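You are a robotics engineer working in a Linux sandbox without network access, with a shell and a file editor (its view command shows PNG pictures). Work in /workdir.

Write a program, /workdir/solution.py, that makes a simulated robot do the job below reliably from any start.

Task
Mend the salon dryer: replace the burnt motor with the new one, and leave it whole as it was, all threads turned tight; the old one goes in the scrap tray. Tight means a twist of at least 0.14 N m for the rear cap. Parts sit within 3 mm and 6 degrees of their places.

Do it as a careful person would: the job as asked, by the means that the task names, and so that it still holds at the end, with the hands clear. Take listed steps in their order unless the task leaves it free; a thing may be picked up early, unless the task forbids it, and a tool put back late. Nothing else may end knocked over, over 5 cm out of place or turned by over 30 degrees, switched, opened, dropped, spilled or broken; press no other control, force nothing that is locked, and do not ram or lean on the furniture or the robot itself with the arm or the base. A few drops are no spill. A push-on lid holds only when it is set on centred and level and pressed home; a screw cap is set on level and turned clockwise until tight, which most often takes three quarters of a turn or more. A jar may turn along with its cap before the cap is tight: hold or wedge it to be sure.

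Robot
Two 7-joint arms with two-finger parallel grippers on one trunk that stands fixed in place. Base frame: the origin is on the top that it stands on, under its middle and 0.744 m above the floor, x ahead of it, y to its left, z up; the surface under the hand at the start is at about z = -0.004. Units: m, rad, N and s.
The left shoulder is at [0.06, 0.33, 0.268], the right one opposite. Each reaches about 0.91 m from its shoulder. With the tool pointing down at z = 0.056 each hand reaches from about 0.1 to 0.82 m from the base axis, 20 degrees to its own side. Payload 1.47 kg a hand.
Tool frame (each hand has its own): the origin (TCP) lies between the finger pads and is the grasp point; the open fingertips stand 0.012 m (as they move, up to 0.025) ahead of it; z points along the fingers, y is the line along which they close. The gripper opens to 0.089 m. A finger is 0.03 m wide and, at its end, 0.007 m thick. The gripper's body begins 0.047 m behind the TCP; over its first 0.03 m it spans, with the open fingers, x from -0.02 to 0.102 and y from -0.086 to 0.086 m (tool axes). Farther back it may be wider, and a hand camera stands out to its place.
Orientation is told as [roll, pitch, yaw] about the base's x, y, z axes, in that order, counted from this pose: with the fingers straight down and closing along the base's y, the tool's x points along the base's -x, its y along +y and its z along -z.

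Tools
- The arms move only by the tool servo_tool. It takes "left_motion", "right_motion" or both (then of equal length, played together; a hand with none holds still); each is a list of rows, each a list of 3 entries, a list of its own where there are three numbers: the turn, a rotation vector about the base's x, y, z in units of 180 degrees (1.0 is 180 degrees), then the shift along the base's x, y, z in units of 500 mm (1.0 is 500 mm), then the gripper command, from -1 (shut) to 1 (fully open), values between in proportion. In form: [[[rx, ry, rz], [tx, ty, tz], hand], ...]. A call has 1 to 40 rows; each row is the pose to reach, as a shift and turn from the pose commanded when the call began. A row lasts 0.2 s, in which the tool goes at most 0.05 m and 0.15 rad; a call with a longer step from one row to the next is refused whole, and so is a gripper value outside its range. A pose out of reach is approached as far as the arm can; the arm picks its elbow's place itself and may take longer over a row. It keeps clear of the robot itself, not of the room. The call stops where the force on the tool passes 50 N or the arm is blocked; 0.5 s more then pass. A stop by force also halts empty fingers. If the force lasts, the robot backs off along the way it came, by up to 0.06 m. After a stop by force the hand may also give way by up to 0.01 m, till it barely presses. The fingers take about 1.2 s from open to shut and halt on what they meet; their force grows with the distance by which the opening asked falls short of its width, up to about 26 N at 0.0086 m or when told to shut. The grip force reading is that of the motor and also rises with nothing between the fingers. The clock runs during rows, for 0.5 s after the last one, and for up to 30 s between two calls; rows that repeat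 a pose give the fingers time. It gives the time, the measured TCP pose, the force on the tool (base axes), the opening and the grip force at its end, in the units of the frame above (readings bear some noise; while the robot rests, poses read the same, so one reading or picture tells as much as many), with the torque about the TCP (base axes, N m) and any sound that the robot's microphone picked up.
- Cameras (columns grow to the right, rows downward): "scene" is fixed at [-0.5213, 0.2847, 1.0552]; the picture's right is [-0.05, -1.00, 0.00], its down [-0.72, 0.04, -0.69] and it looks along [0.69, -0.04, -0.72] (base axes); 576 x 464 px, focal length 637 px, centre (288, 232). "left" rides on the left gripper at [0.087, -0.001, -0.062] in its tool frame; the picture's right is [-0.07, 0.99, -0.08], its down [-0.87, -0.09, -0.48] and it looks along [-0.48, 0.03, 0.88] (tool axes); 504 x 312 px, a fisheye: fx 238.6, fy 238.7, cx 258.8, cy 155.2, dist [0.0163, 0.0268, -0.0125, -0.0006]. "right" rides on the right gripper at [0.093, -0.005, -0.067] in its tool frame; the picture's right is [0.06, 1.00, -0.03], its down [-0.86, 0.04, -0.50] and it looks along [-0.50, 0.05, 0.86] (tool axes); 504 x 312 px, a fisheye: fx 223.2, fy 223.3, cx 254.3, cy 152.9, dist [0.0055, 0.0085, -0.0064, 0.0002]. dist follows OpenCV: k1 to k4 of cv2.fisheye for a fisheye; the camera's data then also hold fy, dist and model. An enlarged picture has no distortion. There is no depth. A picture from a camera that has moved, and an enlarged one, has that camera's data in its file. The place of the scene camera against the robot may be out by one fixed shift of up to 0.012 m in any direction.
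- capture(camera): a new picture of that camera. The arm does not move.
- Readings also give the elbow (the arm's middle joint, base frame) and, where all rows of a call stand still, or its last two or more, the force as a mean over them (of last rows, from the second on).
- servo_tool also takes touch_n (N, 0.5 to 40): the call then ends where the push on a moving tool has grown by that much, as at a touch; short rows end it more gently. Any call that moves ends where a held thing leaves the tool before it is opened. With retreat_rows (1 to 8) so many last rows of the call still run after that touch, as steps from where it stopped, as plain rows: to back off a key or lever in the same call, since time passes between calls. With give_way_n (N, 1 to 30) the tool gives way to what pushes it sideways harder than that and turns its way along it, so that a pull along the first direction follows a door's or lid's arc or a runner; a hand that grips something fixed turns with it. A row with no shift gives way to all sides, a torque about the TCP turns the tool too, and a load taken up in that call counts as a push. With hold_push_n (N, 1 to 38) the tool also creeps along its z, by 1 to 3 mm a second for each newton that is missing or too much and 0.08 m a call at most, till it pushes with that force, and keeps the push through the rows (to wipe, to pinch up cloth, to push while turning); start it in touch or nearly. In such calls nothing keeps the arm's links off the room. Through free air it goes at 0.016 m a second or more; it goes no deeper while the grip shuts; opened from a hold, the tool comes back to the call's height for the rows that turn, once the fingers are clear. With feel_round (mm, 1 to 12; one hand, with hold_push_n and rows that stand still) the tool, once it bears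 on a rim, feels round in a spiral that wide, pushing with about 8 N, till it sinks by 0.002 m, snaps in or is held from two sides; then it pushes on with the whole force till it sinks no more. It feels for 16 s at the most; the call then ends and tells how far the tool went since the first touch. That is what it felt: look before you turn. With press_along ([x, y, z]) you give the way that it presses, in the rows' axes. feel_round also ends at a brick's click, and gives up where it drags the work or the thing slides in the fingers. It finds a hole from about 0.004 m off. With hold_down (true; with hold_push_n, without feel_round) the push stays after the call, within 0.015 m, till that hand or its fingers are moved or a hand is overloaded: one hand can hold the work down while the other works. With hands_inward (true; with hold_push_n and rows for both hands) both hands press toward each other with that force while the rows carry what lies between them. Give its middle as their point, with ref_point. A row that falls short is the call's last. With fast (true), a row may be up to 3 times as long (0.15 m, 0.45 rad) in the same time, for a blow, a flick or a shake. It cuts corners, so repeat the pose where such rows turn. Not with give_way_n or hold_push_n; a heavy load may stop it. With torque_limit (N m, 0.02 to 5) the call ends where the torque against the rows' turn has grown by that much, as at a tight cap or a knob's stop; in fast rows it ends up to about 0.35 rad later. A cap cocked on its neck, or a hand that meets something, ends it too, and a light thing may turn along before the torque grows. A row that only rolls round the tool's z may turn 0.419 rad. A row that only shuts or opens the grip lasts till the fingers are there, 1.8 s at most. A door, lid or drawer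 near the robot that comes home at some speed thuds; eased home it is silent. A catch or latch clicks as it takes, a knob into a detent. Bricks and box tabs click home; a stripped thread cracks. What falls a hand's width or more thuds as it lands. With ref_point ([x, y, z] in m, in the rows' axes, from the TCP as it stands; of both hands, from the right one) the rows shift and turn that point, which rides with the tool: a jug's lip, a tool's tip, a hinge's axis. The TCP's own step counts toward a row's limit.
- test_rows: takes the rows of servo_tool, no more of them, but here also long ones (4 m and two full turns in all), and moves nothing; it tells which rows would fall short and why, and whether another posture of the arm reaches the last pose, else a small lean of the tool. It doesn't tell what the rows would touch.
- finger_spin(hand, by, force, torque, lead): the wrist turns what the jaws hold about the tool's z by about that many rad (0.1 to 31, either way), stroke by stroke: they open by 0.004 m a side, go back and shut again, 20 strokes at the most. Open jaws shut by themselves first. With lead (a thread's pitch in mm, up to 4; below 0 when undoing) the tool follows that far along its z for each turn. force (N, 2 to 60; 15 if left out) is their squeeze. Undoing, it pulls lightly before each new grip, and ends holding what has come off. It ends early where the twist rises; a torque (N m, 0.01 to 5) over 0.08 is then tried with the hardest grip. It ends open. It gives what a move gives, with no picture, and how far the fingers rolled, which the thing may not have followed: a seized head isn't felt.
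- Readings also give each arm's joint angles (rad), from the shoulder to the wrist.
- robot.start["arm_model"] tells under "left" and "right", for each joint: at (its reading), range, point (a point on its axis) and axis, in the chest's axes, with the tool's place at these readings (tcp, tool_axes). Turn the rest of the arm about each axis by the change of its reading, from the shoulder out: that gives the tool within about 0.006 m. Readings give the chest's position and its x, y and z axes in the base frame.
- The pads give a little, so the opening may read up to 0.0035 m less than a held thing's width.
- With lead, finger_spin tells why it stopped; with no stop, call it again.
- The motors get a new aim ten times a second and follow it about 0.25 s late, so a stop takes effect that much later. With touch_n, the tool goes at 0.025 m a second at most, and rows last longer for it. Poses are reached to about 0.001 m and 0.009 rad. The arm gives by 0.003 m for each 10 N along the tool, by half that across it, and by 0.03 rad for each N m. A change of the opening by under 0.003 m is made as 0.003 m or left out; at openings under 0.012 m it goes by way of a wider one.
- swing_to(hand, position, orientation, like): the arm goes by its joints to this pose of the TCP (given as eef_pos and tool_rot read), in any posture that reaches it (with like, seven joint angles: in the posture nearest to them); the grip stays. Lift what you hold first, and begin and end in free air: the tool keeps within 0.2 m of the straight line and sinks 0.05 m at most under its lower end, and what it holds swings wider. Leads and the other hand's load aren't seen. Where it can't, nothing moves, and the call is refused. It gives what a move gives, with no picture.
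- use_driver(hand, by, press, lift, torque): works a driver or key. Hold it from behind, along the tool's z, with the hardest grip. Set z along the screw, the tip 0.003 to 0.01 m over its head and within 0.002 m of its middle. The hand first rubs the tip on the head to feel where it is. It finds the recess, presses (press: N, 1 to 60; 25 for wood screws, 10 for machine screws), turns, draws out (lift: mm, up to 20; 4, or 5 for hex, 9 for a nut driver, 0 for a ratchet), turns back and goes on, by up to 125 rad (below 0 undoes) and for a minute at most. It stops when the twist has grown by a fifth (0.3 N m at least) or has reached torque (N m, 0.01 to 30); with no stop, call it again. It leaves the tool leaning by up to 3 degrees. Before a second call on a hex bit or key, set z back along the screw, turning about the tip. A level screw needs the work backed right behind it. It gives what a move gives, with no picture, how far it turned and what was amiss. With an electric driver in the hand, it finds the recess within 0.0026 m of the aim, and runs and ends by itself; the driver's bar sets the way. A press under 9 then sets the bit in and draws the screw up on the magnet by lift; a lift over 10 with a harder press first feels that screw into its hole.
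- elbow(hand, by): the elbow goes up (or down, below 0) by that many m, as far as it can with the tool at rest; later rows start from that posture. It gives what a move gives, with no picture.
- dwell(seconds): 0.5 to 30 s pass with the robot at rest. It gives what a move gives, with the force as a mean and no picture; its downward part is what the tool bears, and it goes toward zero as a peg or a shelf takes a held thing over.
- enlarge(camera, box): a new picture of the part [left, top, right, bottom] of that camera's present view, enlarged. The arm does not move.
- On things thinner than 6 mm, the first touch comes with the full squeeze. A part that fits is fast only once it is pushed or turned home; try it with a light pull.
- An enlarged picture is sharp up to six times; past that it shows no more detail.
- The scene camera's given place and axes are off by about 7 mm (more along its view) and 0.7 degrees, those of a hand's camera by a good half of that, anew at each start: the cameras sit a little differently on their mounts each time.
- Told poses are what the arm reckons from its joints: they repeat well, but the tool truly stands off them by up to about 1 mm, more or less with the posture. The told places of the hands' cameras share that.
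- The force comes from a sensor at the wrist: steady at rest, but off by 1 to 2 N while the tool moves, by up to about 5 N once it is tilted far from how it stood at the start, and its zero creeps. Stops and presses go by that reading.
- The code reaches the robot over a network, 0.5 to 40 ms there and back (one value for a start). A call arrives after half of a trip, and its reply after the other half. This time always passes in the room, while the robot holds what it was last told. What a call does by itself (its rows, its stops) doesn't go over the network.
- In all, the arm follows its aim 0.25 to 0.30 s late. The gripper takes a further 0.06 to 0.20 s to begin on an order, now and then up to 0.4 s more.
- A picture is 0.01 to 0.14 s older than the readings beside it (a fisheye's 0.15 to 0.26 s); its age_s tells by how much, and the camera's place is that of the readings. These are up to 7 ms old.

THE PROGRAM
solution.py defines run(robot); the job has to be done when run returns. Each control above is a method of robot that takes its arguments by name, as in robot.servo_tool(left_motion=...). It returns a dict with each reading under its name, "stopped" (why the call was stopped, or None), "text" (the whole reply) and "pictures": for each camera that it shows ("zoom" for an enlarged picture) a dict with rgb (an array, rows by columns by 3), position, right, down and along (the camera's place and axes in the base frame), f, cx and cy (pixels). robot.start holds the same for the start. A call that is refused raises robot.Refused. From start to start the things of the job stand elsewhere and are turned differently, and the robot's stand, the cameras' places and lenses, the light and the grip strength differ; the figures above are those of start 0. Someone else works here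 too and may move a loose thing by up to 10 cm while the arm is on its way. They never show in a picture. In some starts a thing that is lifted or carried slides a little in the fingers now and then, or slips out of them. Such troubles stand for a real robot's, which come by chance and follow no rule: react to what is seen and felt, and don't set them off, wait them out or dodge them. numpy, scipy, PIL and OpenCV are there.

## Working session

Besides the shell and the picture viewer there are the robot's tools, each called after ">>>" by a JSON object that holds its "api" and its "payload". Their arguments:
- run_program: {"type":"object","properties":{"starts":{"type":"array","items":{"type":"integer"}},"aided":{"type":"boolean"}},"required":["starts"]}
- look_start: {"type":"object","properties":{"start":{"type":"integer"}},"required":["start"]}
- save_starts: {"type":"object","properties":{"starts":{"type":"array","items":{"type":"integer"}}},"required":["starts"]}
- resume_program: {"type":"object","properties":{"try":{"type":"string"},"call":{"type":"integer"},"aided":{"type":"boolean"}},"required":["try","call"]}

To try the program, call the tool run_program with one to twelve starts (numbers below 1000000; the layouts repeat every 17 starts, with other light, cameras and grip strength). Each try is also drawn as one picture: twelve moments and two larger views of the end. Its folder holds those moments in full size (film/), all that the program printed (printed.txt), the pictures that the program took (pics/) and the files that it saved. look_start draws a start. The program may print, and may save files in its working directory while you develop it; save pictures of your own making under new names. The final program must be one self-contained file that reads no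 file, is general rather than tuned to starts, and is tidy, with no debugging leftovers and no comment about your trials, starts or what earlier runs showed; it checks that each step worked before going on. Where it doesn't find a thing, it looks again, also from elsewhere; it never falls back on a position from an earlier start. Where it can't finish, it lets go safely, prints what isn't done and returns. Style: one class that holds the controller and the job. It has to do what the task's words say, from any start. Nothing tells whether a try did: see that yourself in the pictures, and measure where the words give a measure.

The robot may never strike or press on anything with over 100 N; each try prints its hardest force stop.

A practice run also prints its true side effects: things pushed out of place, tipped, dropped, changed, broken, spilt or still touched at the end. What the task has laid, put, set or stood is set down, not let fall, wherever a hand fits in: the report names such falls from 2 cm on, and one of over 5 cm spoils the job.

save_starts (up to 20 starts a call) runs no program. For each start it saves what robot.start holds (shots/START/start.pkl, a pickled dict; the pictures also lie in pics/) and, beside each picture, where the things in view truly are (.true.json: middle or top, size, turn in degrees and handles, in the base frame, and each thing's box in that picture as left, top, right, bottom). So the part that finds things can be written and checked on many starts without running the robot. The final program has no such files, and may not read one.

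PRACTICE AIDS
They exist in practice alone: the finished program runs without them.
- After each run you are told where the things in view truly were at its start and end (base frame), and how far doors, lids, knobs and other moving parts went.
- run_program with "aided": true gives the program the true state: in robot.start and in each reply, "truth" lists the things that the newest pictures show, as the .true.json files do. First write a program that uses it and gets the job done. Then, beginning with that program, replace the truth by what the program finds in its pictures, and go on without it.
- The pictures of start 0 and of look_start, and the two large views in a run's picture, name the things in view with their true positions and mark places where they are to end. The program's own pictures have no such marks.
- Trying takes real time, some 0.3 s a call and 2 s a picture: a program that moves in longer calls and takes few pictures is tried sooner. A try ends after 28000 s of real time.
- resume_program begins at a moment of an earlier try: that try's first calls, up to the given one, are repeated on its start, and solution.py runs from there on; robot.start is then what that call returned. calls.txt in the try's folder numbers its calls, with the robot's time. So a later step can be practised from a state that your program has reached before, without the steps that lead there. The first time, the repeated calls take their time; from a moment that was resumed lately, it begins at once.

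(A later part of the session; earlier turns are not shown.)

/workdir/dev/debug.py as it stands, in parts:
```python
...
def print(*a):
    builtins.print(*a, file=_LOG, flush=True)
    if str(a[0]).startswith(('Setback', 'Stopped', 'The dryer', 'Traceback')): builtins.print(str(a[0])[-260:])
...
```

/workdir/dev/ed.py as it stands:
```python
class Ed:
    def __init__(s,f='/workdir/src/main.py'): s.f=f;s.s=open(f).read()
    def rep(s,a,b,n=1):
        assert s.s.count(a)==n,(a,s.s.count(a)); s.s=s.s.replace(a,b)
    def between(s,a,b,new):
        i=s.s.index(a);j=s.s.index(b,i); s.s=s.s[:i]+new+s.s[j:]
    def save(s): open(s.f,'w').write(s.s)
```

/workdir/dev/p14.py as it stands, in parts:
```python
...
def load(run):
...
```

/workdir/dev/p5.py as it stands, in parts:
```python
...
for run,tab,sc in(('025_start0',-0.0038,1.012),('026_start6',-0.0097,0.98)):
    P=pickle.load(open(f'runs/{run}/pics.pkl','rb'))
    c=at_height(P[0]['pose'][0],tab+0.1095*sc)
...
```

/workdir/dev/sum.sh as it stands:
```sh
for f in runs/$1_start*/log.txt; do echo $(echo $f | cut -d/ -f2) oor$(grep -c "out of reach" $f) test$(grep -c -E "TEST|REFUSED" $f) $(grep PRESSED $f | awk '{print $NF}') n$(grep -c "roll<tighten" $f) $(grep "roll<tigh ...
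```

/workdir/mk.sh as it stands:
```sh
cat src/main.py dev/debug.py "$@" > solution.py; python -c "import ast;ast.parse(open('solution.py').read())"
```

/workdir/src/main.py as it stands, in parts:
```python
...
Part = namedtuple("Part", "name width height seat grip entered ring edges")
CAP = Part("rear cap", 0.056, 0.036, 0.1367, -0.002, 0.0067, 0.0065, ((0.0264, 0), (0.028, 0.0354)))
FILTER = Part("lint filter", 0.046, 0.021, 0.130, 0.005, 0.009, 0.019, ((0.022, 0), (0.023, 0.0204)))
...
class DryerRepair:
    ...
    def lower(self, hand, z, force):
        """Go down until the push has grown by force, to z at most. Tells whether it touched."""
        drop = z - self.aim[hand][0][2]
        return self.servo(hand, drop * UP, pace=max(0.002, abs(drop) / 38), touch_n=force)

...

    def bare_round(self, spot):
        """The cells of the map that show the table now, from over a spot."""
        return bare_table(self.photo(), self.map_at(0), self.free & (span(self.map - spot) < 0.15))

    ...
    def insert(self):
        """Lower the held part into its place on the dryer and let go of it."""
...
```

```bash
cd /workdir && python - <<'EOF'
import pickle,numpy as np,sys,cv2
sys.path.insert(0,'src')
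from main import *
from PIL import Image
T=[]
for run in ('068_start301','068_start300'):
  P=pickle.load(open(f'runs/{run}/pics.pkl','rb'))
  for p in P:
    if 'bare_round' in p['who'] and p['held'][0]=='rear cap':
        im=cv2.resize(p['pic']['rgb'][60:,140:380],None,fx=2,fy=2)
        cv2.putText(im,f"{run} {p['n']}",(3,16),0,0.6,(255,0,0))
        T.append(im)
Image.fromarray(np.hstack(T)).save('/tmp/a.png')
EOF
sed -n 20,42p runs/068_start301/log.txt | cut -c1-170; for s in runs/068_*; do echo $s $(grep TABLE $s/log.txt | cut -c1-22) $(grep "lower<put_down" $s/log.txt | sed 's/.*p\[\(.*\)\] r.*F\(.*\) Tz.* g/\1 \2 g/' | awk '{printf "| %s %s %s %s ", $3, $6, $7, $8}'); done
```

```text
CALIB [0.3626 0.1385 0.126 ] [ 0.0018  0.0015 -0.0011 -0.0057  0.0007  0.005 ] 
  41 50.5 l swing<try_swing<reach_for p[355.  356.6 209.1] r[0.0, 0.002, -3.054] F[0.0, -0.1, -0.1] Tz0.01 g0.0884
REACH [0.3548 0.3562 0.0143] [0. 0.]
  43 51.3 l free_spot<measure_table<<module> p[355.3 356.3 209.2] r[-0.001, 0.002, -3.056] F[0.1, 0.0, 0.0] Tz0.0 g0.0884
  46 60.0 l move_clear<measure_table<<module> p[354.3 356.2  34.3] r[-0.005, 0.002, -3.054] F[-0.2, -0.1, 0.2] Tz0.01 g0.0884
  47 61.9 l grip<feel_top<measure_table p[354.3 356.2  34.1] r[-0.005, 0.002, -3.054] F[-0.1, 0.0, -0.1] Tz0.01 g0.0
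  48 64.3 l lower<feel_top<measure_table p[355.  356.2  20.4] r[-0.005, 0.002, -3.054] F[-0.1, 0.0, 0.4] Tz0.0 g0.0 TOUCH
  49 65.9 l rise<measure_table<<module> p[353.8 356.2 208.6] r[-0.002, 0.004, -3.056] F[-0.1, -0.2, -0.2] Tz0.0 g0.0
TABLE -0.0036 0.948 handle -126.0 tray (array([0.4828, 0.2902, 0.0113]), np.float64(0.05939696961967004))
  50 66.6 l rise<carry<go_over p[354.9 356.5 216.7] r[-0.002, 0.004, -3.056] F[-0.3, -0.3, -0.2] Tz0.01 g0.0
  51 69.1 l swing<go_over<top_on_dryer p[363.  137.9 216.2] r[-0.002, 0.002, -2.201] F[-0.1, -0.1, 0.0] Tz0.0 g0.0
  52 70.7 l move_clear<top_on_dryer<take_off p[362.4 138.5 190.8] r[-0.002, 0.002, -2.203] F[-0.1, -0.1, 0.1] Tz0.0 g0.0
  53 75.9 l lower<feel_top<top_on_dryer p[362.9 138.  150. ] r[-0.002, 0.002, -2.203] F[-0.3, 0.2, 0.3] Tz0.0 g0.0 TOUCH
  54 76.7 l top_on_dryer<take_off<remove p[362.  138.7 161.9] r[-0.001, 0.002, -2.201] F[-0.2, 0.2, -0.2] Tz0.0 g0.0
FELT rear cap [0.3626 0.1385 0.126 ] [0.3626 0.1385 0.126 ] 
  55 78.4 l grip<open_round<grasp_cap p[362.1 138.5 162. ] r[-0.002, 0.002, -2.203] F[0.0, 0.0, -0.3] Tz0.0 g0.0697
  56 79.2 l grasp_cap<unscrew_cap<take_off p[362.8 139.2 175.6] r[0.0, 0.002, -2.203] F[-0.1, 0.0, -0.1] Tz0.0 g0.0697
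  57 84.3 l swing<grasp_cap<unscrew_cap p[362.4 138.4 175.6] r[-0.004, 0.002, 0.176] F[-0.3, 0.3, 0.0] Tz0.0 g0.0697
  58 86.9 l move_clear<grasp<grasp_cap p[362.2 139.1 123.3] r[-0.004, 0.003, 0.178] F[-0.1, -0.2, -0.1] Tz-0.01 g0.0691
  59 88.8 l grip<squeeze<grasp p[362.3 139.1 123.6] r[-0.004, 0.002, 0.178] F[-0.1, 0.1, 0.4] Tz0.0 g0.054
  60 96.4 l roll<unscrew_cap<take_off p[362.7 139.  125.9] r[-0.003, 0.002, -1.306] F[0.3, 2.9, 0.5] Tz-0.02 g0.054
  61 97.5 l grip<unscrew_cap<take_off p[362.7 138.7 125.9] r[-0.003, 0.002, -1.306] F[0.0, 0.1, -0.2] Tz-0.01 g0.0671
  62 100.5 l roll<unscrew_cap<take_off p[362.4 138.4 125.8] r[-0.005, 0.0, 0.176] F[0.1, 0.2, -0.1] Tz0.02 g0.0671
runs/068_start300 TABLE -0.0012 1.03 han | 35.2 1.2] g0.0581 TOUCH | 24.7 0.7] g0.0473 TOUCH | 57.2 0.5] g0.0377 TOUCH
runs/068_start301 TABLE -0.0036 0.948 ha | 18.4 1.2] g0.0533 | 18.6 2.0] g0.0533 | 21.3 0.0] g0.0436 TOUCH | 52.2 0.1] g0.0347 TOUCH
runs/068_start302 TABLE -0.0067 0.965 ha | 27. 0.6] g0.0544 TOUCH | 18.2 0.3] g0.0443 TOUCH | 49.9 1.1] g0.0353 TOUCH
runs/068_start303 TABLE -0.0027 0.971 ha | 31.6 0.9] g0.0543 TOUCH | 22.4 0.5] g0.0445 TOUCH | 53.7 0.5] g0.0357 TOUCH
runs/068_start304 TABLE -0.0042 0.956 ha | 28.6 0.6] g0.0536 TOUCH | 20.7 0.5] g0.044 TOUCH | 52. 0.7] g0.0348 TOUCH
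runs/068_start305 TABLE -0.0012 1.019 ha | 33.9 0.3] g0.0572 TOUCH | 24.6 0.3] g0.0463 TOUCH | 56.9 0.3] g0.0372 TOUCH
runs/068_start306 TABLE -0.0037 1.014 ha | 26.6 0.6] g0.0564 TOUCH | 22.7 0.3] g0.0467 TOUCH | 55.8 0.6] g0.0373 TOUCH
runs/068_start307 TABLE -0.0029 0.97 han | 30.4 -0.3] g0.0545 TOUCH | 22.7 0.0] g0.0444 TOUCH | 56.2 0.0] g0.0357 TOUCH
runs/068_start308 TABLE -0.0026 1.017 ha | 32.1 0.8] g0.0575 TOUCH | 23. 0.5] g0.0465 TOUCH | 57.8 0.6] g0.0375 TOUCH
runs/068_start309 TABLE -0.0064 0.971 ha | 26.9 0.9] g0.0548 TOUCH | 19.1 1.0] g0.0448 TOUCH | 50.2 0.2] g0.0356 TOUCH
runs/068_start310 TABLE -0.0077 0.999 ha | 27.3 0.7] g0.056 TOUCH | 18.3 0.8] g0.046 TOUCH | 49.3 0.3] g0.0364 TOUCH
runs/068_start311 TABLE -0.0045 1.019 ha | 30.4 0.3] g0.0567 TOUCH | 21.6 0.4] g0.0468 TOUCH | 53.8 0.3] g0.0372 TOUCH
```

View /tmp/a.png

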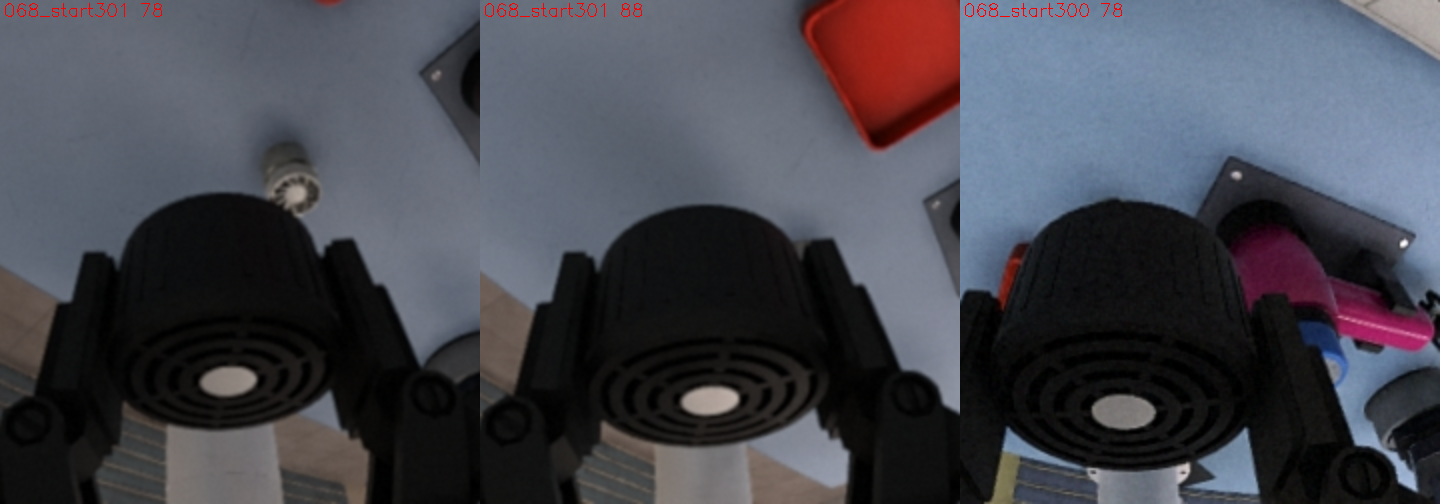

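```bash
cd /workdir && python - <<'EOF'
import glob,re,numpy as np
rows=[]
for f in sorted(glob.glob('runs/0[4-6]*/log.txt')):
    L=open(f).read()
    if 'The dryer is mended' not in L: continue
    t=re.search(r'TABLE (\S+) (\S+)',L)
    if not t: continue
    def felt(n):
        return [round((float(a.split()[2])-float(b.split()[2]))*1000,1) for a,b in re.findall(r'FELT '+n+r' \[(.*?)\] \[(.*?)\]',L)]
    pr=lambda n:[round(float(x)*1000,1) for x in re.findall(r'PRESSED '+n+r' (\S+)',L)]
    st=int(re.search(r'start(\d+)',f)[1])
    try: rows.append((st%17,int(f[5:8]),st,float(t[2]),felt('burnt motor')[0],pr('new motor')[-1],felt('lint filter')[0],pr('lint filter')[-1],felt('rear cap')[-1]))
    except IndexError: pass
R=np.array(sorted(rows))
print(len(R))
for lay in range(17):
    r=R[R[:,0]==lay]
    if len(r): print(lay,len(r),'scale',r[:,3].min(),r[:,3].max(),' '.join(f'{n} {r[:,i].min():.1f}..{r[:,i].max():.1f}' for i,n in zip(range(4,9),['Fm','Pm','Ff','Pf','cap'])), f'Pf-Ff {(r[:,7]-r[:,6]).min():.1f}..{(r[:,7]-r[:,6]).max():.1f}')
EOF
```

```text
68
0 4 scale 1.014 1.018 Fm -0.9..-0.3 Pm 0.2..0.6 Ff -0.4..0.2 Pf 0.8..1.1 cap -0.9..-0.4 Pf-Ff 0.7..1.2
1 9 scale 0.966 0.97 Fm -0.8..-0.2 Pm 0.0..0.7 Ff -0.2..0.1 Pf 0.6..1.2 cap -0.9..-0.4 Pf-Ff 0.6..1.3
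2 6 scale 1.017 1.022 Fm 0.1..0.4 Pm 0.8..1.3 Ff 0.7..1.0 Pf 1.3..1.9 cap 0.0..0.4 Pf-Ff 0.6..0.9
3 5 scale 0.97 0.971 Fm -1.1..-0.3 Pm 0.1..0.4 Ff -0.2..0.0 Pf 0.7..1.0 cap -0.9..-0.7 Pf-Ff 0.8..1.2
4 3 scale 0.999 1.0 Fm -1.1..-0.8 Pm -0.0..0.1 Ff -0.6..-0.2 Pf 0.7..1.2 cap -1.0..-0.8 Pf-Ff 0.9..1.8
5 4 scale 1.018 1.019 Fm -1.0..-0.5 Pm 0.0..0.2 Ff -0.4..-0.1 Pf 0.3..0.8 cap -1.0..-0.6 Pf-Ff 0.6..0.9
6 4 scale 0.966 0.974 Fm 0.1..0.8 Pm 0.9..1.2 Ff 0.6..1.1 Pf 1.4..1.8 cap -0.1..0.3 Pf-Ff 0.5..1.2
7 5 scale 1.027 1.029 Fm -1.3..-0.9 Pm -0.3..-0.1 Ff -0.7..-0.6 Pf -0.0..0.8 cap -1.4..-1.1 Pf-Ff 0.7..1.5
8 3 scale 0.955 0.96 Fm 0.4..0.6 Pm 1.1..1.7 Ff 0.7..0.9 Pf 1.7..2.2 cap 0.0..0.2 Pf-Ff 1.0..1.3
9 4 scale 1.018 1.022 Fm -0.1..0.4 Pm 0.8..1.1 Ff 0.3..0.9 Pf 1.3..1.9 cap 0.0..0.3 Pf-Ff 0.8..1.1
10 2 scale 0.998 0.999 Fm -0.9..-0.8 Pm -0.0..0.1 Ff -0.4..-0.2 Pf 0.5..0.9 cap -1.0..-0.9 Pf-Ff 0.9..1.1
11 5 scale 1.029 1.03 Fm -1.1..-0.3 Pm -0.2..0.1 Ff -0.6..-0.4 Pf 0.2..1.0 cap -1.3..-1.0 Pf-Ff 0.7..1.4
12 2 scale 0.948 0.95 Fm 0.1..0.2 Pm 1.0..1.4 Ff 0.8..0.9 Pf 1.9..2.1 cap -0.1..0.2 Pf-Ff 1.0..1.3
13 3 scale 0.964 0.966 Fm -1.1..-0.9 Pm -0.1..0.3 Ff -0.6..-0.1 Pf 0.2..1.5 cap -1.2..-1.0 Pf-Ff 0.8..1.6
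14 2 scale 0.971 0.973 Fm -1.0..-0.8 Pm -0.1..0.2 Ff -0.5..-0.4 Pf 0.3..0.5 cap -1.2..-0.9 Pf-Ff 0.7..1.0
15 2 scale 0.956 0.958 Fm -0.6..-0.6 Pm 0.2..0.5 Ff -0.4..0.0 Pf 0.8..1.9 cap -0.9..-0.7 Pf-Ff 1.2..1.9
16 5 scale 1.015 1.019 Fm -1.3..0.9 Pm -0.1..-0.0 Ff -0.8..-0.4 Pf -0.1..0.6 cap -1.4..-1.1 Pf-Ff 0.4..1.4
```

```bash
cd /workdir && cat dev/latch.py | head -40; python - <<'EOF'
import glob,re,numpy as np
for name in ('new motor','lint filter'):
  out=[]
  for f in sorted(glob.glob('runs/0[4-6]*/log.txt')):
    L=open(f).read()
    if 'The dryer is mended' not in L: continue
    t=re.search(r'TABLE (\S+) (\S+)',L)
    if not t: continue
    m=re.findall(r'INHAND '+name+r' \[(.*?)\] (\S+) (?:(?!INHAND)[\s\S])*?lower<insert\S* p\[(.*?)\] r\[.*?\] F\[(.*?)\](?:(?!INHAND)[\s\S])*?PRESSED '+name+r' (\S+)',L)
    if not m: continue
    h,lean,p,F,P=m[-1]; h=[float(x) for x in h.split()]; lean=float(lean)
    top=float(p.split()[2])-1000*(h[2]*np.cos(lean)+h[0]*np.sin(lean))
    seat=1000*(float(t[1])+float(t[2])*(0.125 if 'motor' in name else 0.13))
    out.append((round(top-seat-float(P)*1000+1,1),float(F.split(',')[2])))
  print(name,' '.join(f'{a}/{b:.0f}' for a,b in sorted(out)))
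EOF
grep -c "lower<press_home" runs/0[56]*/log.txt | grep -v -E ":[012]$" | head
```

```text
def _latch(s, r, part, *a):
    if part is not FILTER: return
    for k in range(2):
        s.hold_dryer(); top = s.top_on_dryer(FILTER); s.grasp(FILTER, top, s.work_yaw()); z0 = s.pose('left')[0][2]; o = ''
        for i in range(7):
            s.servo('left', 0.0008 * UP, rest=3); o += f" {(s.pose('left')[0][2]-z0)*1000:.1f}:{s.state['left_ft_force'][2]}"
        print('LATCH', o)
        s.open_round(FILTER); s.rise(); s.park_right(); s.press_home(FILTER); s.rise()
    s.look_down_on(FILTER)
_wrap('push_in', _latch)
new motor -0.6/5 -0.5/1 -0.4/7 -0.3/1 -0.3/2 -0.2/1 -0.2/6 -0.1/1 -0.1/6 -0.1/8 0.0/0 -0.0/1 0.0/7 0.0/8 0.1/1 0.1/1 0.1/1 0.1/6 0.1/7 0.1/8 0.1/8 0.1/8 0.2/0 0.2/2 0.2/6 0.2/6 0.2/7 0.2/8 0.3/1 0.3/6 0.3/7 0.3/7 0.3/8 0.4/6 0.4/7 0.4/8 0.4/8 0.4/8 0.4/8 0.5/0 0.5/1 0.5/1 0.5/2 0.5/7 0.5/8 0.5/8 0.5/8 0.6/1 0.7/0 0.7/1 0.7/6 0.7/7 0.7/8 0.8/1 0.8/2 0.8/2 0.9/1 0.9/1 0.9/1 1.0/1 1.0/1 1.0/2 1.2/1 1.2/1 1.3/0 3.5/1 5.1/1 9.5/1
lint filter -1.1/6 -0.4/1 -0.4/1 -0.2/1 -0.2/2 -0.1/-0 -0.1/0 -0.1/9 0.1/0 0.1/0 0.2/0 0.2/0 0.2/0 0.2/1 0.2/1 0.2/1 0.2/2 0.2/8 0.2/8 0.3/1 0.3/1 0.3/1 0.4/1 0.4/2 0.5/0 0.5/1 0.5/1 0.5/1 0.5/1 0.5/1 0.5/2 0.5/10 0.6/0 0.6/1 0.6/1 0.6/1 0.6/1 0.7/-0 0.7/0 0.7/1 0.7/1 0.7/1 0.7/1 0.7/1 0.7/2 0.7/2 0.7/2 0.7/9 0.7/9 0.8/0 0.8/0 0.8/1 0.8/1 0.8/1 0.8/1 0.8/1 0.8/2 0.8/9 0.9/1 0.9/1 0.9/1 0.9/1 0.9/8 1.0/2 1.1/0 1.2/0 1.4/8 4.0/0
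```

```bash
cd /workdir && cat > /tmp/e5.py <<'EOF'
import sys; sys.path.insert(0,'dev')
from ed import Ed
e=Ed()
e.rep('''if not self.lower("left", target[2] - 0.01, 4):''','''if not self.lower("left", target[2] - 0.02, 4):''')
e.rep('''seat[2] + 0.0023:''','''seat[2] + 0.003:''')
e.save()
EOF
python /tmp/e5.py; cp src/main.py src/v15.py; sh mk.sh
```

```text
(no output)
```

>>> {"api": "run_program", "payload": {"starts": [312,313,314,315,316,318,319,322,324,331,335,348]}}

```text
start 312: the program ran to its end; ended at 571 s after 335 calls; force stops 0; side effects: none; picture: runs/069_start312/film.png
truly, at the start (base frame, m): new motor middle [0.036, 0.107, 0.012], turned 162.0 degrees; lint filter middle [0.323, 0.16, 0.107], turned -129.0 degrees; rear cap middle [0.323, 0.16, 0.106], turned -129.0 degrees; scrap top [0.267, 0.302, -0.005], turned -119.0 degrees; leaflet middle [0.454, -0.052, 0.128], turned -109.0 degrees; salon dryer middle [0.275, 0.101, 0.046], turned -129.0 degrees; scrap tray middle [0.267, 0.302, 0.004], turned -119.0 degrees
truly, at the end (base frame, m): lint filter middle [0.324, 0.159, 0.107], turned -141.0 degrees; rear cap middle [0.324, 0.16, 0.106], turned 95.0 degrees; burnt motor middle [0.266, 0.296, 0.016], turned -165.0 degrees; scrap top [0.267, 0.302, -0.005], turned -119.0 degrees; salon dryer middle [0.275, 0.101, 0.046], turned -130.0 degrees; leaflet middle [0.454, -0.052, 0.128], turned -109.0 degrees; scrap tray middle [0.267, 0.302, 0.004], turned -119.0 degrees
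The dryer is mended.

start 313: the program ran to its end; ended at 585 s after 343 calls; force stops 0; side effects: none; picture: runs/069_start313/film.png
truly, at the start (base frame, m): new motor middle [0.327, 0.182, 0.016], turned 70.0 degrees; lint filter middle [0.291, 0.073, 0.117], turned -132.0 degrees; rear cap middle [0.291, 0.073, 0.116], turned 36.0 degrees; scrap top [0.442, 0.25, -0.002], turned -133.0 degrees; leaflet middle [0.507, -0.036, 0.13], turned -139.0 degrees; salon dryer middle [0.237, 0.013, 0.052], turned -132.0 degrees; scrap tray middle [0.442, 0.25, 0.006], turned -133.0 degrees
truly, at the end (base frame, m): lint filter middle [0.291, 0.072, 0.117], turned -133.0 degrees; rear cap middle [0.291, 0.073, 0.115], turned 168.0 degrees; burnt motor middle [0.44, 0.26, 0.02], turned 172.0 degrees; scrap top [0.442, 0.25, -0.002], turned -133.0 degrees; salon dryer middle [0.236, 0.013, 0.052], turned -133.0 degrees; leaflet middle [0.507, -0.036, 0.13], turned -139.0 degrees; scrap tray middle [0.442, 0.25, 0.006], turned -133.0 degrees
The dryer is mended.

start 314: the program ran to its end; ended at 587 s after 340 calls; force stops 0; side effects: none; picture: runs/069_start314/film.png
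truly, at the start (base frame, m): new motor middle [0.197, 0.164, 0.017], turned -65.0 degrees; lint filter middle [0.314, 0.082, 0.111], turned -133.0 degrees; rear cap middle [0.314, 0.082, 0.11], turned -133.0 degrees; scrap top [0.389, 0.249, 0.0], turned -116.0 degrees; salon dryer middle [0.262, 0.027, 0.051], turned -133.0 degrees; leaflet middle [0.541, -0.043, 0.133], turned -124.0 degrees; scrap tray middle [0.389, 0.249, 0.009], turned -116.0 degrees
truly, at the end (base frame, m): lint filter middle [0.315, 0.081, 0.112], turned -141.0 degrees; rear cap middle [0.314, 0.082, 0.11], turned 149.0 degrees; burnt motor middle [0.39, 0.245, 0.022], turned -172.0 degrees; scrap top [0.389, 0.249, 0.0], turned -116.0 degrees; salon dryer middle [0.262, 0.027, 0.051], turned -134.0 degrees; leaflet middle [0.541, -0.043, 0.133], turned -124.0 degrees; scrap tray middle [0.389, 0.249, 0.009], turned -116.0 degrees
The dryer is mended.

start 315: the program ran to its end; ended at 610 s after 350 calls; force stops 0; side effects: none; picture: runs/069_start315/film.png
truly, at the start (base frame, m): new motor middle [0.115, -0.006, 0.019], turned -85.0 degrees; lint filter middle [0.313, 0.145, 0.12], turned -96.0 degrees; rear cap middle [0.313, 0.145, 0.118], turned -96.0 degrees; scrap top [0.295, 0.278, 0.001], turned -126.0 degrees; salon dryer middle [0.304, 0.064, 0.055], turned -96.0 degrees; leaflet middle [0.574, 0.199, 0.126], turned -113.0 degrees; scrap tray middle [0.295, 0.278, 0.009], turned -126.0 degrees
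truly, at the end (base frame, m): lint filter middle [0.313, 0.144, 0.12], turned -87.0 degrees; rear cap middle [0.312, 0.145, 0.118], turned 99.0 degrees; burnt motor middle [0.297, 0.277, 0.023], turned -55.0 degrees; scrap top [0.295, 0.278, 0.001], turned -126.0 degrees; salon dryer middle [0.303, 0.064, 0.055], turned -96.0 degrees; scrap tray middle [0.295, 0.278, 0.009], turned -126.0 degrees; leaflet middle [0.574, 0.199, 0.126], turned -113.0 degrees
The dryer is mended.

start 316: the program ran to its end; ended at 694 s after 418 calls; force stops 0; side effects: none; picture: runs/069_start316/film.png
truly, at the start (base frame, m): new motor middle [0.218, 0.034, 0.013], turned 138.0 degrees; lint filter middle [0.336, 0.213, 0.111], turned -86.0 degrees; rear cap middle [0.336, 0.213, 0.11], turned 54.0 degrees; scrap top [0.266, 0.431, -0.005], turned -87.0 degrees; salon dryer middle [0.342, 0.134, 0.048], turned -86.0 degrees; leaflet middle [0.557, 0.277, 0.134], turned -97.0 degrees; scrap tray middle [0.266, 0.431, 0.004], turned -87.0 degrees
truly, at the end (base frame, m): lint filter middle [0.337, 0.212, 0.111], turned -74.0 degrees; rear cap middle [0.336, 0.213, 0.109], turned -130.0 degrees; burnt motor middle [0.265, 0.422, 0.017], turned -107.0 degrees; scrap top [0.266, 0.431, -0.005], turned -87.0 degrees; salon dryer middle [0.341, 0.134, 0.048], turned -86.0 degrees; leaflet middle [0.557, 0.277, 0.134], turned -97.0 degrees; scrap tray middle [0.266, 0.431, 0.004], turned -87.0 degrees
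Setback: stopped in row 4 (left hand): the held thing left the tool; the commanded pose is now the measured one
Setback: stopped in row 4 (left hand): the held thing left the tool; the commanded pose is now the measured one
Setback: stopped in row 4 (left hand): the held thing left the tool; the commanded pose is now the measured one
The dryer is mended.

start 318: the program ran to its end; ended at 554 s after 322 calls; force stops 0; side effects: none; picture: runs/069_start318/film.png
truly, at the start (base frame, m): new motor middle [0.277, 0.29, 0.017], turned -131.0 degrees; lint filter middle [0.363, 0.139, 0.111], turned -130.0 degrees; rear cap middle [0.363, 0.139, 0.109], turned -130.0 degrees; scrap top [0.475, 0.294, 0.0], turned -129.0 degrees; leaflet middle [0.553, -0.046, 0.137], turned -131.0 degrees; salon dryer middle [0.315, 0.081, 0.05], turned -130.0 degrees; scrap tray middle [0.475, 0.294, 0.008], turned -129.0 degrees
truly, at the end (base frame, m): lint filter middle [0.364, 0.138, 0.111], turned -141.0 degrees; rear cap middle [0.364, 0.138, 0.109], turned 138.0 degrees; burnt motor middle [0.48, 0.3, 0.021], turned 128.0 degrees; scrap top [0.475, 0.294, 0.0], turned -129.0 degrees; salon dryer middle [0.315, 0.081, 0.05], turned -131.0 degrees; leaflet middle [0.553, -0.046, 0.137], turned -131.0 degrees; scrap tray middle [0.475, 0.294, 0.008], turned -129.0 degrees
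The dryer is mended.

start 319: the program ran to its end; ended at 617 s after 351 calls; force stops 0; side effects: none; picture: runs/069_start319/film.png
truly, at the start (base frame, m): new motor middle [0.015, 0.188, 0.014], turned 25.0 degrees; lint filter middle [0.324, 0.128, 0.108], turned -136.0 degrees; rear cap middle [0.324, 0.128, 0.108], turned 32.0 degrees; scrap top [0.378, 0.291, -0.003], turned -133.0 degrees; leaflet middle [0.465, 0.025, 0.123], turned -140.0 degrees; salon dryer middle [0.27, 0.075, 0.048], turned -136.0 degrees; scrap tray middle [0.378, 0.291, 0.006], turned -133.0 degrees
truly, at the end (base frame, m): lint filter middle [0.324, 0.127, 0.108], turned -136.0 degrees; rear cap middle [0.324, 0.128, 0.107], turned 174.0 degrees; burnt motor middle [0.38, 0.296, 0.018], turned -94.0 degrees; scrap top [0.378, 0.291, -0.003], turned -133.0 degrees; salon dryer middle [0.269, 0.075, 0.048], turned -136.0 degrees; leaflet middle [0.465, 0.025, 0.123], turned -140.0 degrees; scrap tray middle [0.378, 0.291, 0.006], turned -133.0 degrees
The dryer is mended.

start 322: the program ran to its end; ended at 624 s after 365 calls; force stops 0; side effects: none; picture: runs/069_start322/film.png
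truly, at the start (base frame, m): new motor middle [0.012, 0.199, 0.021], turned -126.0 degrees; lint filter middle [0.234, 0.199, 0.119], turned -88.0 degrees; rear cap middle [0.234, 0.199, 0.119], turned 88.0 degrees; scrap top [0.275, 0.366, 0.002], turned -84.0 degrees; leaflet middle [0.533, 0.109, 0.126], turned -91.0 degrees; salon dryer middle [0.237, 0.12, 0.056], turned -88.0 degrees; scrap tray middle [0.275, 0.366, 0.011], turned -84.0 degrees
truly, at the end (base frame, m): lint filter middle [0.235, 0.199, 0.12], turned -88.0 degrees; rear cap middle [0.235, 0.199, 0.118], turned -52.0 degrees; burnt motor middle [0.275, 0.365, 0.025], turned -169.0 degrees; scrap top [0.275, 0.366, 0.002], turned -84.0 degrees; salon dryer middle [0.237, 0.12, 0.056], turned -88.0 degrees; scrap tray middle [0.275, 0.366, 0.011], turned -84.0 degrees; leaflet middle [0.533, 0.109, 0.126], turned -91.0 degrees
The dryer is mended.

start 324: the program ran to its end; ended at 597 s after 348 calls; force stops 0; side effects: none; picture: runs/069_start324/film.png
truly, at the start (base frame, m): new motor middle [0.107, 0.205, 0.018], turned 12.0 degrees; lint filter middle [0.313, 0.25, 0.113], turned -86.0 degrees; rear cap middle [0.313, 0.25, 0.112], turned 6.0 degrees; scrap top [0.192, 0.321, 0.001], turned -82.0 degrees; leaflet middle [0.551, 0.165, 0.13], turned -97.0 degrees; salon dryer middle [0.318, 0.174, 0.052], turned -86.0 degrees; scrap tray middle [0.192, 0.321, 0.008], turned -82.0 degrees
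truly, at the end (base frame, m): lint filter middle [0.314, 0.25, 0.113], turned -86.0 degrees; rear cap middle [0.314, 0.25, 0.111], turned 160.0 degrees; burnt motor middle [0.204, 0.307, 0.022], turned -166.0 degrees; scrap top [0.192, 0.321, 0.001], turned -82.0 degrees; salon dryer middle [0.318, 0.174, 0.052], turned -87.0 degrees; leaflet middle [0.551, 0.165, 0.13], turned -97.0 degrees; scrap tray middle [0.192, 0.321, 0.008], turned -82.0 degrees
The dryer is mended.

start 331: the program ran to its end; ended at 581 s after 336 calls; force stops 0; side effects: none; picture: runs/069_start331/film.png
truly, at the start (base frame, m): new motor middle [0.197, 0.164, 0.017], turned -65.0 degrees; lint filter middle [0.314, 0.082, 0.111], turned -133.0 degrees; rear cap middle [0.314, 0.082, 0.11], turned -133.0 degrees; scrap top [0.389, 0.249, 0.0], turned -116.0 degrees; leaflet middle [0.541, -0.043, 0.133], turned -124.0 degrees; salon dryer middle [0.262, 0.027, 0.051], turned -133.0 degrees; scrap tray middle [0.389, 0.249, 0.009], turned -116.0 degrees
truly, at the end (base frame, m): lint filter middle [0.315, 0.082, 0.112], turned -134.0 degrees; rear cap middle [0.314, 0.082, 0.11], turned 141.0 degrees; burnt motor middle [0.39, 0.256, 0.022], turned 170.0 degrees; scrap top [0.389, 0.249, 0.0], turned -116.0 degrees; salon dryer middle [0.262, 0.027, 0.051], turned -134.0 degrees; leaflet middle [0.541, -0.043, 0.133], turned -124.0 degrees; scrap tray middle [0.389, 0.249, 0.009], turned -116.0 degrees
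The dryer is mended.

start 335: the program ran to its end; ended at 622 s after 370 calls; force stops 0; side effects: none; picture: runs/069_start335/film.png
truly, at the start (base frame, m): new motor middle [0.277, 0.29, 0.017], turned -131.0 degrees; lint filter middle [0.364, 0.139, 0.111], turned -130.0 degrees; rear cap middle [0.364, 0.139, 0.109], turned -130.0 degrees; scrap top [0.476, 0.294, 0.0], turned -130.0 degrees; leaflet middle [0.553, -0.046, 0.137], turned -131.0 degrees; salon dryer middle [0.315, 0.081, 0.05], turned -130.0 degrees; scrap tray middle [0.476, 0.294, 0.008], turned -130.0 degrees
truly, at the end (base frame, m): lint filter middle [0.364, 0.138, 0.111], turned -130.0 degrees; rear cap middle [0.364, 0.138, 0.109], turned 136.0 degrees; burnt motor middle [0.476, 0.295, 0.021], turned 180.0 degrees; scrap top [0.476, 0.294, 0.0], turned -130.0 degrees; salon dryer middle [0.315, 0.081, 0.05], turned -131.0 degrees; leaflet middle [0.553, -0.046, 0.137], turned -131.0 degrees; scrap tray middle [0.476, 0.294, 0.008], turned -130.0 degrees
Setback: stopped in row 4 (left hand): the held thing left the tool; the commanded pose is now the measured one
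The dryer is mended.

start 348: the program ran to its end; ended at 579 s after 337 calls; force stops 0; side effects: none; picture: runs/069_start348/film.png
truly, at the start (base frame, m): new motor middle [0.197, 0.164, 0.017], turned -65.0 degrees; lint filter middle [0.314, 0.082, 0.111], turned -133.0 degrees; rear cap middle [0.314, 0.082, 0.11], turned -133.0 degrees; scrap top [0.389, 0.249, 0.0], turned -116.0 degrees; leaflet middle [0.541, -0.043, 0.133], turned -124.0 degrees; salon dryer middle [0.262, 0.027, 0.051], turned -133.0 degrees; scrap tray middle [0.389, 0.249, 0.009], turned -116.0 degrees
truly, at the end (base frame, m): lint filter middle [0.315, 0.081, 0.112], turned -134.0 degrees; rear cap middle [0.314, 0.082, 0.11], turned 149.0 degrees; burnt motor middle [0.389, 0.25, 0.022], turned -169.0 degrees; scrap top [0.389, 0.249, 0.0], turned -116.0 degrees; salon dryer middle [0.261, 0.027, 0.051], turned -134.0 degrees; leaflet middle [0.541, -0.043, 0.133], turned -124.0 degrees; scrap tray middle [0.389, 0.249, 0.009], turned -116.0 degrees
The dryer is mended.
```

```bash
cd /workdir && sh dev/sum.sh 069; for s in 316 335; do grep -B4 "^Setback" runs/069_start$s/log.txt | cut -c1-170; done
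```

```text
069_start312 oor0 test2 0.001 0.0016 n37 Tz0.27 Tz0.28 Tz0.36 none0 [-0.4 0. ] [0.4 0.1] [0.2 0. ]
069_start313 oor0 test0 -0.0006 -0.0 n43 Tz0.16 Tz0.23 Tz0.48 none0 [-1.6 0. ] [0. 0.] [-0.6 0. ]
069_start314 oor0 test0 0.001 0.0013 n46 Tz0.24 Tz0.22 Tz0.3 none0 [0. 0.] [0.4 0. ] [-0.6 0. ]
069_start315 oor0 test0 0.0011 0.0016 n51 Tz0.21 Tz0.2 Tz0.38 none1 [-0.2 0. ] [2.4 0. ] [0. 0.]
069_start316 oor0 test0 -0.0002 0.0013 n48 Tz0.24 Tz0.23 Tz0.49 none0 2 thud [0.6 0. ] [0.8 0. ] [0. 0.]
069_start318 oor0 test0 0.0008 0.0014 n26 Tz0.28 Tz0.26 Tz0.48 none0 [0. 0.] [-0.8 0. ] [0. 0.]
069_start319 oor0 test0 -0.0002 0.0004 n49 Tz0.26 Tz0.26 Tz0.45 none0 [-0.4 0. ] [1.6 0. ] [0. 0.3]
069_start322 oor0 test0 -0.0005 -0.0004 n52 Tz0.21 Tz0.24 Tz0.32 none0 [0.6 0. ] [0. 0.] [0. 0.3]
069_start324 oor0 test0 0.0003 0.0009 n44 Tz0.21 Tz0.21 Tz0.36 none1 [0.4 0. ] [0.4 0.3] [0. 0.3]
069_start331 oor0 test0 0.001 0.0018 n41 Tz0.25 Tz0.25 Tz0.36 none0 [0. 0.] [0. 0.] [-0.8 0. ]
069_start335 oor0 test0 0.001 0.0024 n27 Tz0.19 Tz0.18 Tz0.3 none0 [0. 0.] [0. 0.] [0. 0.]
069_start348 oor0 test0 0.0012 0.0016 n43 Tz0.18 Tz0.23 Tz0.33 none0 [0. 0.] [0.4 0. ] [-0.8 0. ]
SIGHT new motor [0.218  0.0337 0.0358] -> [0.2177 0.034  0.0358] 
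  179 322.7 l move_clear<grasp<pick_up p[217.7  34.3  44.3] r[0.0, -0.002, 2.058] F[-0.2, 0.1, -0.3] Tz0.0 g0.0524
  180 324.6 l grip<squeeze<grasp p[217.7  34.4  44.8] r[0.0, -0.002, 2.06] F[-0.4, 0.1, -0.2] Tz0.0 g0.0369
  181 326.2 l rise<pick_up<set_in p[217.4  34.  179.8] r[0.002, 0.0, 2.059] F[0.0, 0.1, -0.4] Tz0.0 g0.0224 heard: thud stopped in row 4 (left hand): the held thing left 
Setback: stopped in row 4 (left hand): the held thing left the tool; the commanded pose is now the measured one
--
SIGHT new motor [0.1975 0.0314 0.0358] -> [0.1976 0.0314 0.0358] 
  202 353.9 l move_clear<grasp<pick_up p[197.4  32.2  44.2] r[-0.002, 0.0, 2.006] F[-0.3, 0.0, -0.1] Tz0.01 g0.0528
  203 355.3 l grip<squeeze<grasp p[197.4  31.8  44.4] r[-0.002, 0.0, 2.006] F[-0.5, -0.1, -0.1] Tz0.0 g0.0364
  204 356.6 l rise<pick_up<set_in p[197.7  31.  180.4] r[-0.002, 0.004, 2.006] F[-0.4, -0.4, 0.1] Tz0.0 g0.0 stopped in row 4 (left hand): the held thing left the tool; t
Setback: stopped in row 4 (left hand): the held thing left the tool; the commanded pose is now the measured one
--
SIGHT new motor [0.187  0.0323 0.0358] -> [0.1867 0.0329 0.0358] 
  225 384.6 l move_clear<grasp<pick_up p[186.8  32.8  44.4] r[-0.003, -0.002, 1.976] F[-0.2, -0.2, -0.1] Tz0.0 g0.0528
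  226 386.4 l grip<squeeze<grasp p[186.7  32.8  44.4] r[-0.003, -0.002, 1.976] F[-0.5, -0.3, 0.0] Tz0.01 g0.0364
  227 388.1 l rise<pick_up<set_in p[186.7  32.3 180.6] r[-0.002, 0.0, 1.974] F[-0.4, -0.2, -0.1] Tz-0.01 g0.008 heard: thud stopped in row 4 (left hand): the held thing l
Setback: stopped in row 4 (left hand): the held thing left the tool; the commanded pose is now the measured one
SIGHT new motor [0.2769 0.2908 0.0377] -> [0.2763 0.2904 0.0377] 
  180 324.6 l move_clear<grasp<pick_up p[276.3 290.4  47.1] r[0.0, 0.0, 2.955] F[0.4, -0.1, 0.0] Tz0.01 g0.0507
  181 326.0 l grip<squeeze<grasp p[276.2 290.4  47.2] r[0.0, 0.0, 2.955] F[0.5, 0.1, 0.0] Tz0.01 g0.0348
  182 327.4 l rise<pick_up<set_in p[276.4 290.3 175. ] r[-0.002, 0.003, 2.955] F[0.6, 0.0, -0.1] Tz0.0 g0.0 stopped in row 4 (left hand): the held thing left the tool; th
Setback: stopped in row 4 (left hand): the held thing left the tool; the commanded pose is now the measured one
```

View /workdir/runs/069_start316/film.png

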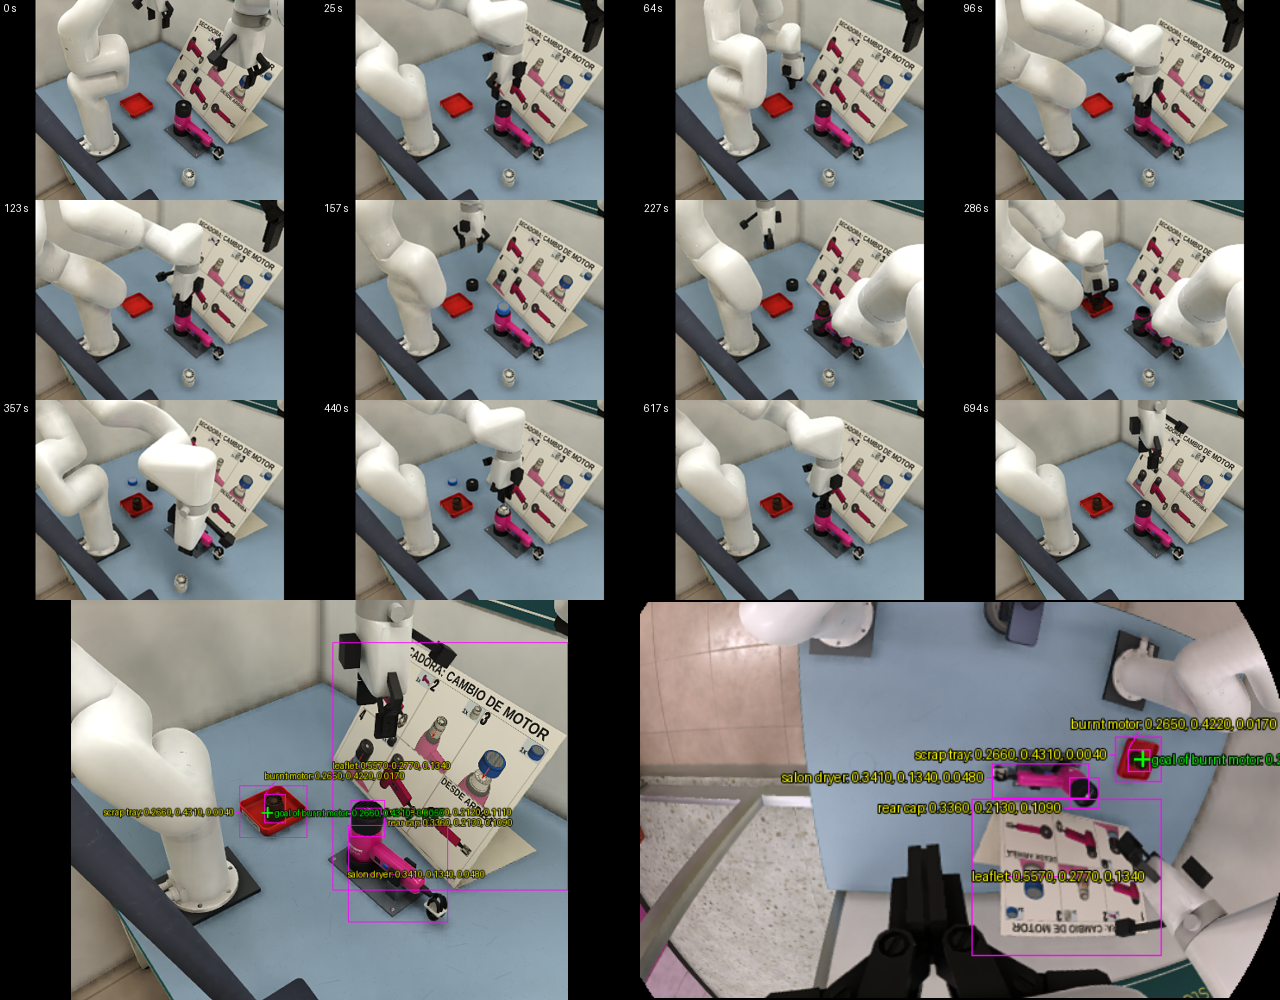

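```bash
cd /workdir && python - <<'EOF'
import ast,re
s=open('src/main.py').read(); t=ast.parse(s)
names=[n.name for n in ast.walk(t) if isinstance(n,ast.FunctionDef)]+[x.id for n in t.body if isinstance(n,ast.Assign) for x in n.targets if isinstance(x,ast.Name)]
names+=[a.asname or a.name for n in t.body if isinstance(n,(ast.Import,ast.ImportFrom)) for a in n.names]
print('unused:',[n for n in set(names) if len(re.findall(r'\b'+n+r'\b',s))<2])
print('classes:',[n.name for n in ast.walk(t) if isinstance(n,ast.ClassDef)])
EOF
python -m pyflakes src/main.py 2>&1 | head; awk 'length>120' src/main.py; grep -n -E "open\(|truth|pickle|print\(|sleep" src/main.py; grep -n "#" src/main.py | cut -c1-150; cp src/main.py solution.py; wc -l solution.py
```

```text
unused: ['__init__']
classes: ['DryerRepair']
python3.13: No module named pyflakes
1239:                print(f"Setback: {reason}")
1256:            print("The dryer is mended.")
1258:            print(f"Stopped: {reason}. Not done: {'; '.join(steps)}.")
17:# A round part in nominal sizes. width: where it is gripped; seat: its top over the table when
18:# fitted; grip: the TCP over its top; entered: no higher than this over its seat, it has passed
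19:# the rim of the dryer's neck; ring: the radius of the sharpest circle on its top;
20:# edges: the radius and the depth under its top of other circles that show on it.
34:HANDLE_TOP = 0.075        # over the table
35:HOLD_POINT = 0.075        # along the handle, from the dryer's axis
39:TIGHT = 0.28              # N m, twice what the task asks
42:FINGERTIP = 0.024         # ahead of the TCP when nearly shut
43:PAD_DEPTH = 0.016         # where the pads bear on a part, ahead of the TCP
44:TRAVEL = 0.22             # TCP over the table: a held part clears the dryer
45:LOW_TRAVEL = 0.188        # ... and a held motor just clears the open dryer
46:HOVER = 0.05              # TCP over a part for a close look
47:ASIDE = 0.07              # TCP beside a point for the camera to look straight down on it
48:COLUMN_ROOM = 0.19        # the wrist keeps this far from the arm's own column
49:FINGER_ROOM = 0.105       # ... and the TCP this far
50:WALL_ROOM = 0.135         # a hand that swings keeps this far from any wall
51:SWEEP = 0.45              # round the left shoulder, the arm's own space
52:STROKE = 4.8              # roll of the wrist between two grips of the cap
53:TIP_UP = 0.9              # turned so far, a lying part settles on its foot
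54:LEANS = (0.0, 0.15, -0.15, 0.3, -0.3)     # of the hand, to keep it clear of what stands near
55:STEEP = 0.45              # the greatest lean at which a part is gripped
56:SURVEY = (0.3, -0.35, -1.0)   # bearings from the left shoulder for looking over the table
58:TRIES = 5                 # at finding a thing or a spot
59:ATTEMPTS = 8              # at a step of the job
64:Setback = InterruptedError    # a step went wrong, but may be tried again
65:Stuck = RuntimeError          # the job cannot go on
68:# ------------------------------------------------------------------ geometry
149:# -------------------------------------------------------------------- vision
249:    if part in MOUTH_UP.values():       # only the rim's far side stands out from the wall below it
297:    if part is FILTER:                  # a grey mesh in a blue frame, but all blue from inside
299:    if part is MOUTH_UP[CAP]:           # its bright badge lies deep, and shows off the middle
302:    burnt = red > 1.35 * blue * (green / 100) ** 0.25       # dark and brown, not bright and grey
330:        outside = np.minimum(outside, np.maximum(np.abs(along - 0.0228) - 0.0067, across - 0.0177))     # its fan
380:        self.aim = {hand: self.pose(hand) for hand in self.models}      # commanded poses
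381:        self.gap = {hand: self.state[f"{hand}_finger_gap"] for hand in self.models}     # and openings
382:        self.mount = np.zeros(6)        # turn and shift of the left camera off its told place
384:        self.table = 0.0                # the robot stands on the table; measured by touch later
387:        self.bare = self.free = None    # cells of the map that show the table; that do so for sure
388:        self.bench = None               # the table with what stands on it
391:        self.on_dryer = {CAP, FILTER, OLD_MOTOR}    # parts that may be on the dryer
392:        self.places = {}                # tops of the parts that stand outside it
393:        self.tried_ways = defaultdict(list)         # yaws and leans tried at a part or the tray
394:        self.neck_sides = cycle((0.0, 1.0, -1.0))   # from which a motor fallen onto the dryer is gripped
396:        self.held = None                # the part in the left hand ...
397:        self.held_top, self.held_lean = None, 0.0   # ... and how it sits there, in the tool frame
399:    # ---------------------------------------------------------------- moving
605:    # --------------------------------------------------------------- looking
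681:            self.grip("left", gap)      # the fingers hide other places when shut
829:            step_back = 0.06 * max(self.held_lean, 0) * heading(yaw)        # a leaning part hides the spot
835:    # -------------------------------------------------------------- handling
923:        def unfit(yaw, lean):       # the camera lets the hand tip only a little toward its side
971:        clearance = NEW_MOTOR.height * self.scale + 0.004      # over the rim and any part that stands by it
1169:    # --------------------------------------------------------------- the job
1265 solution.py
```

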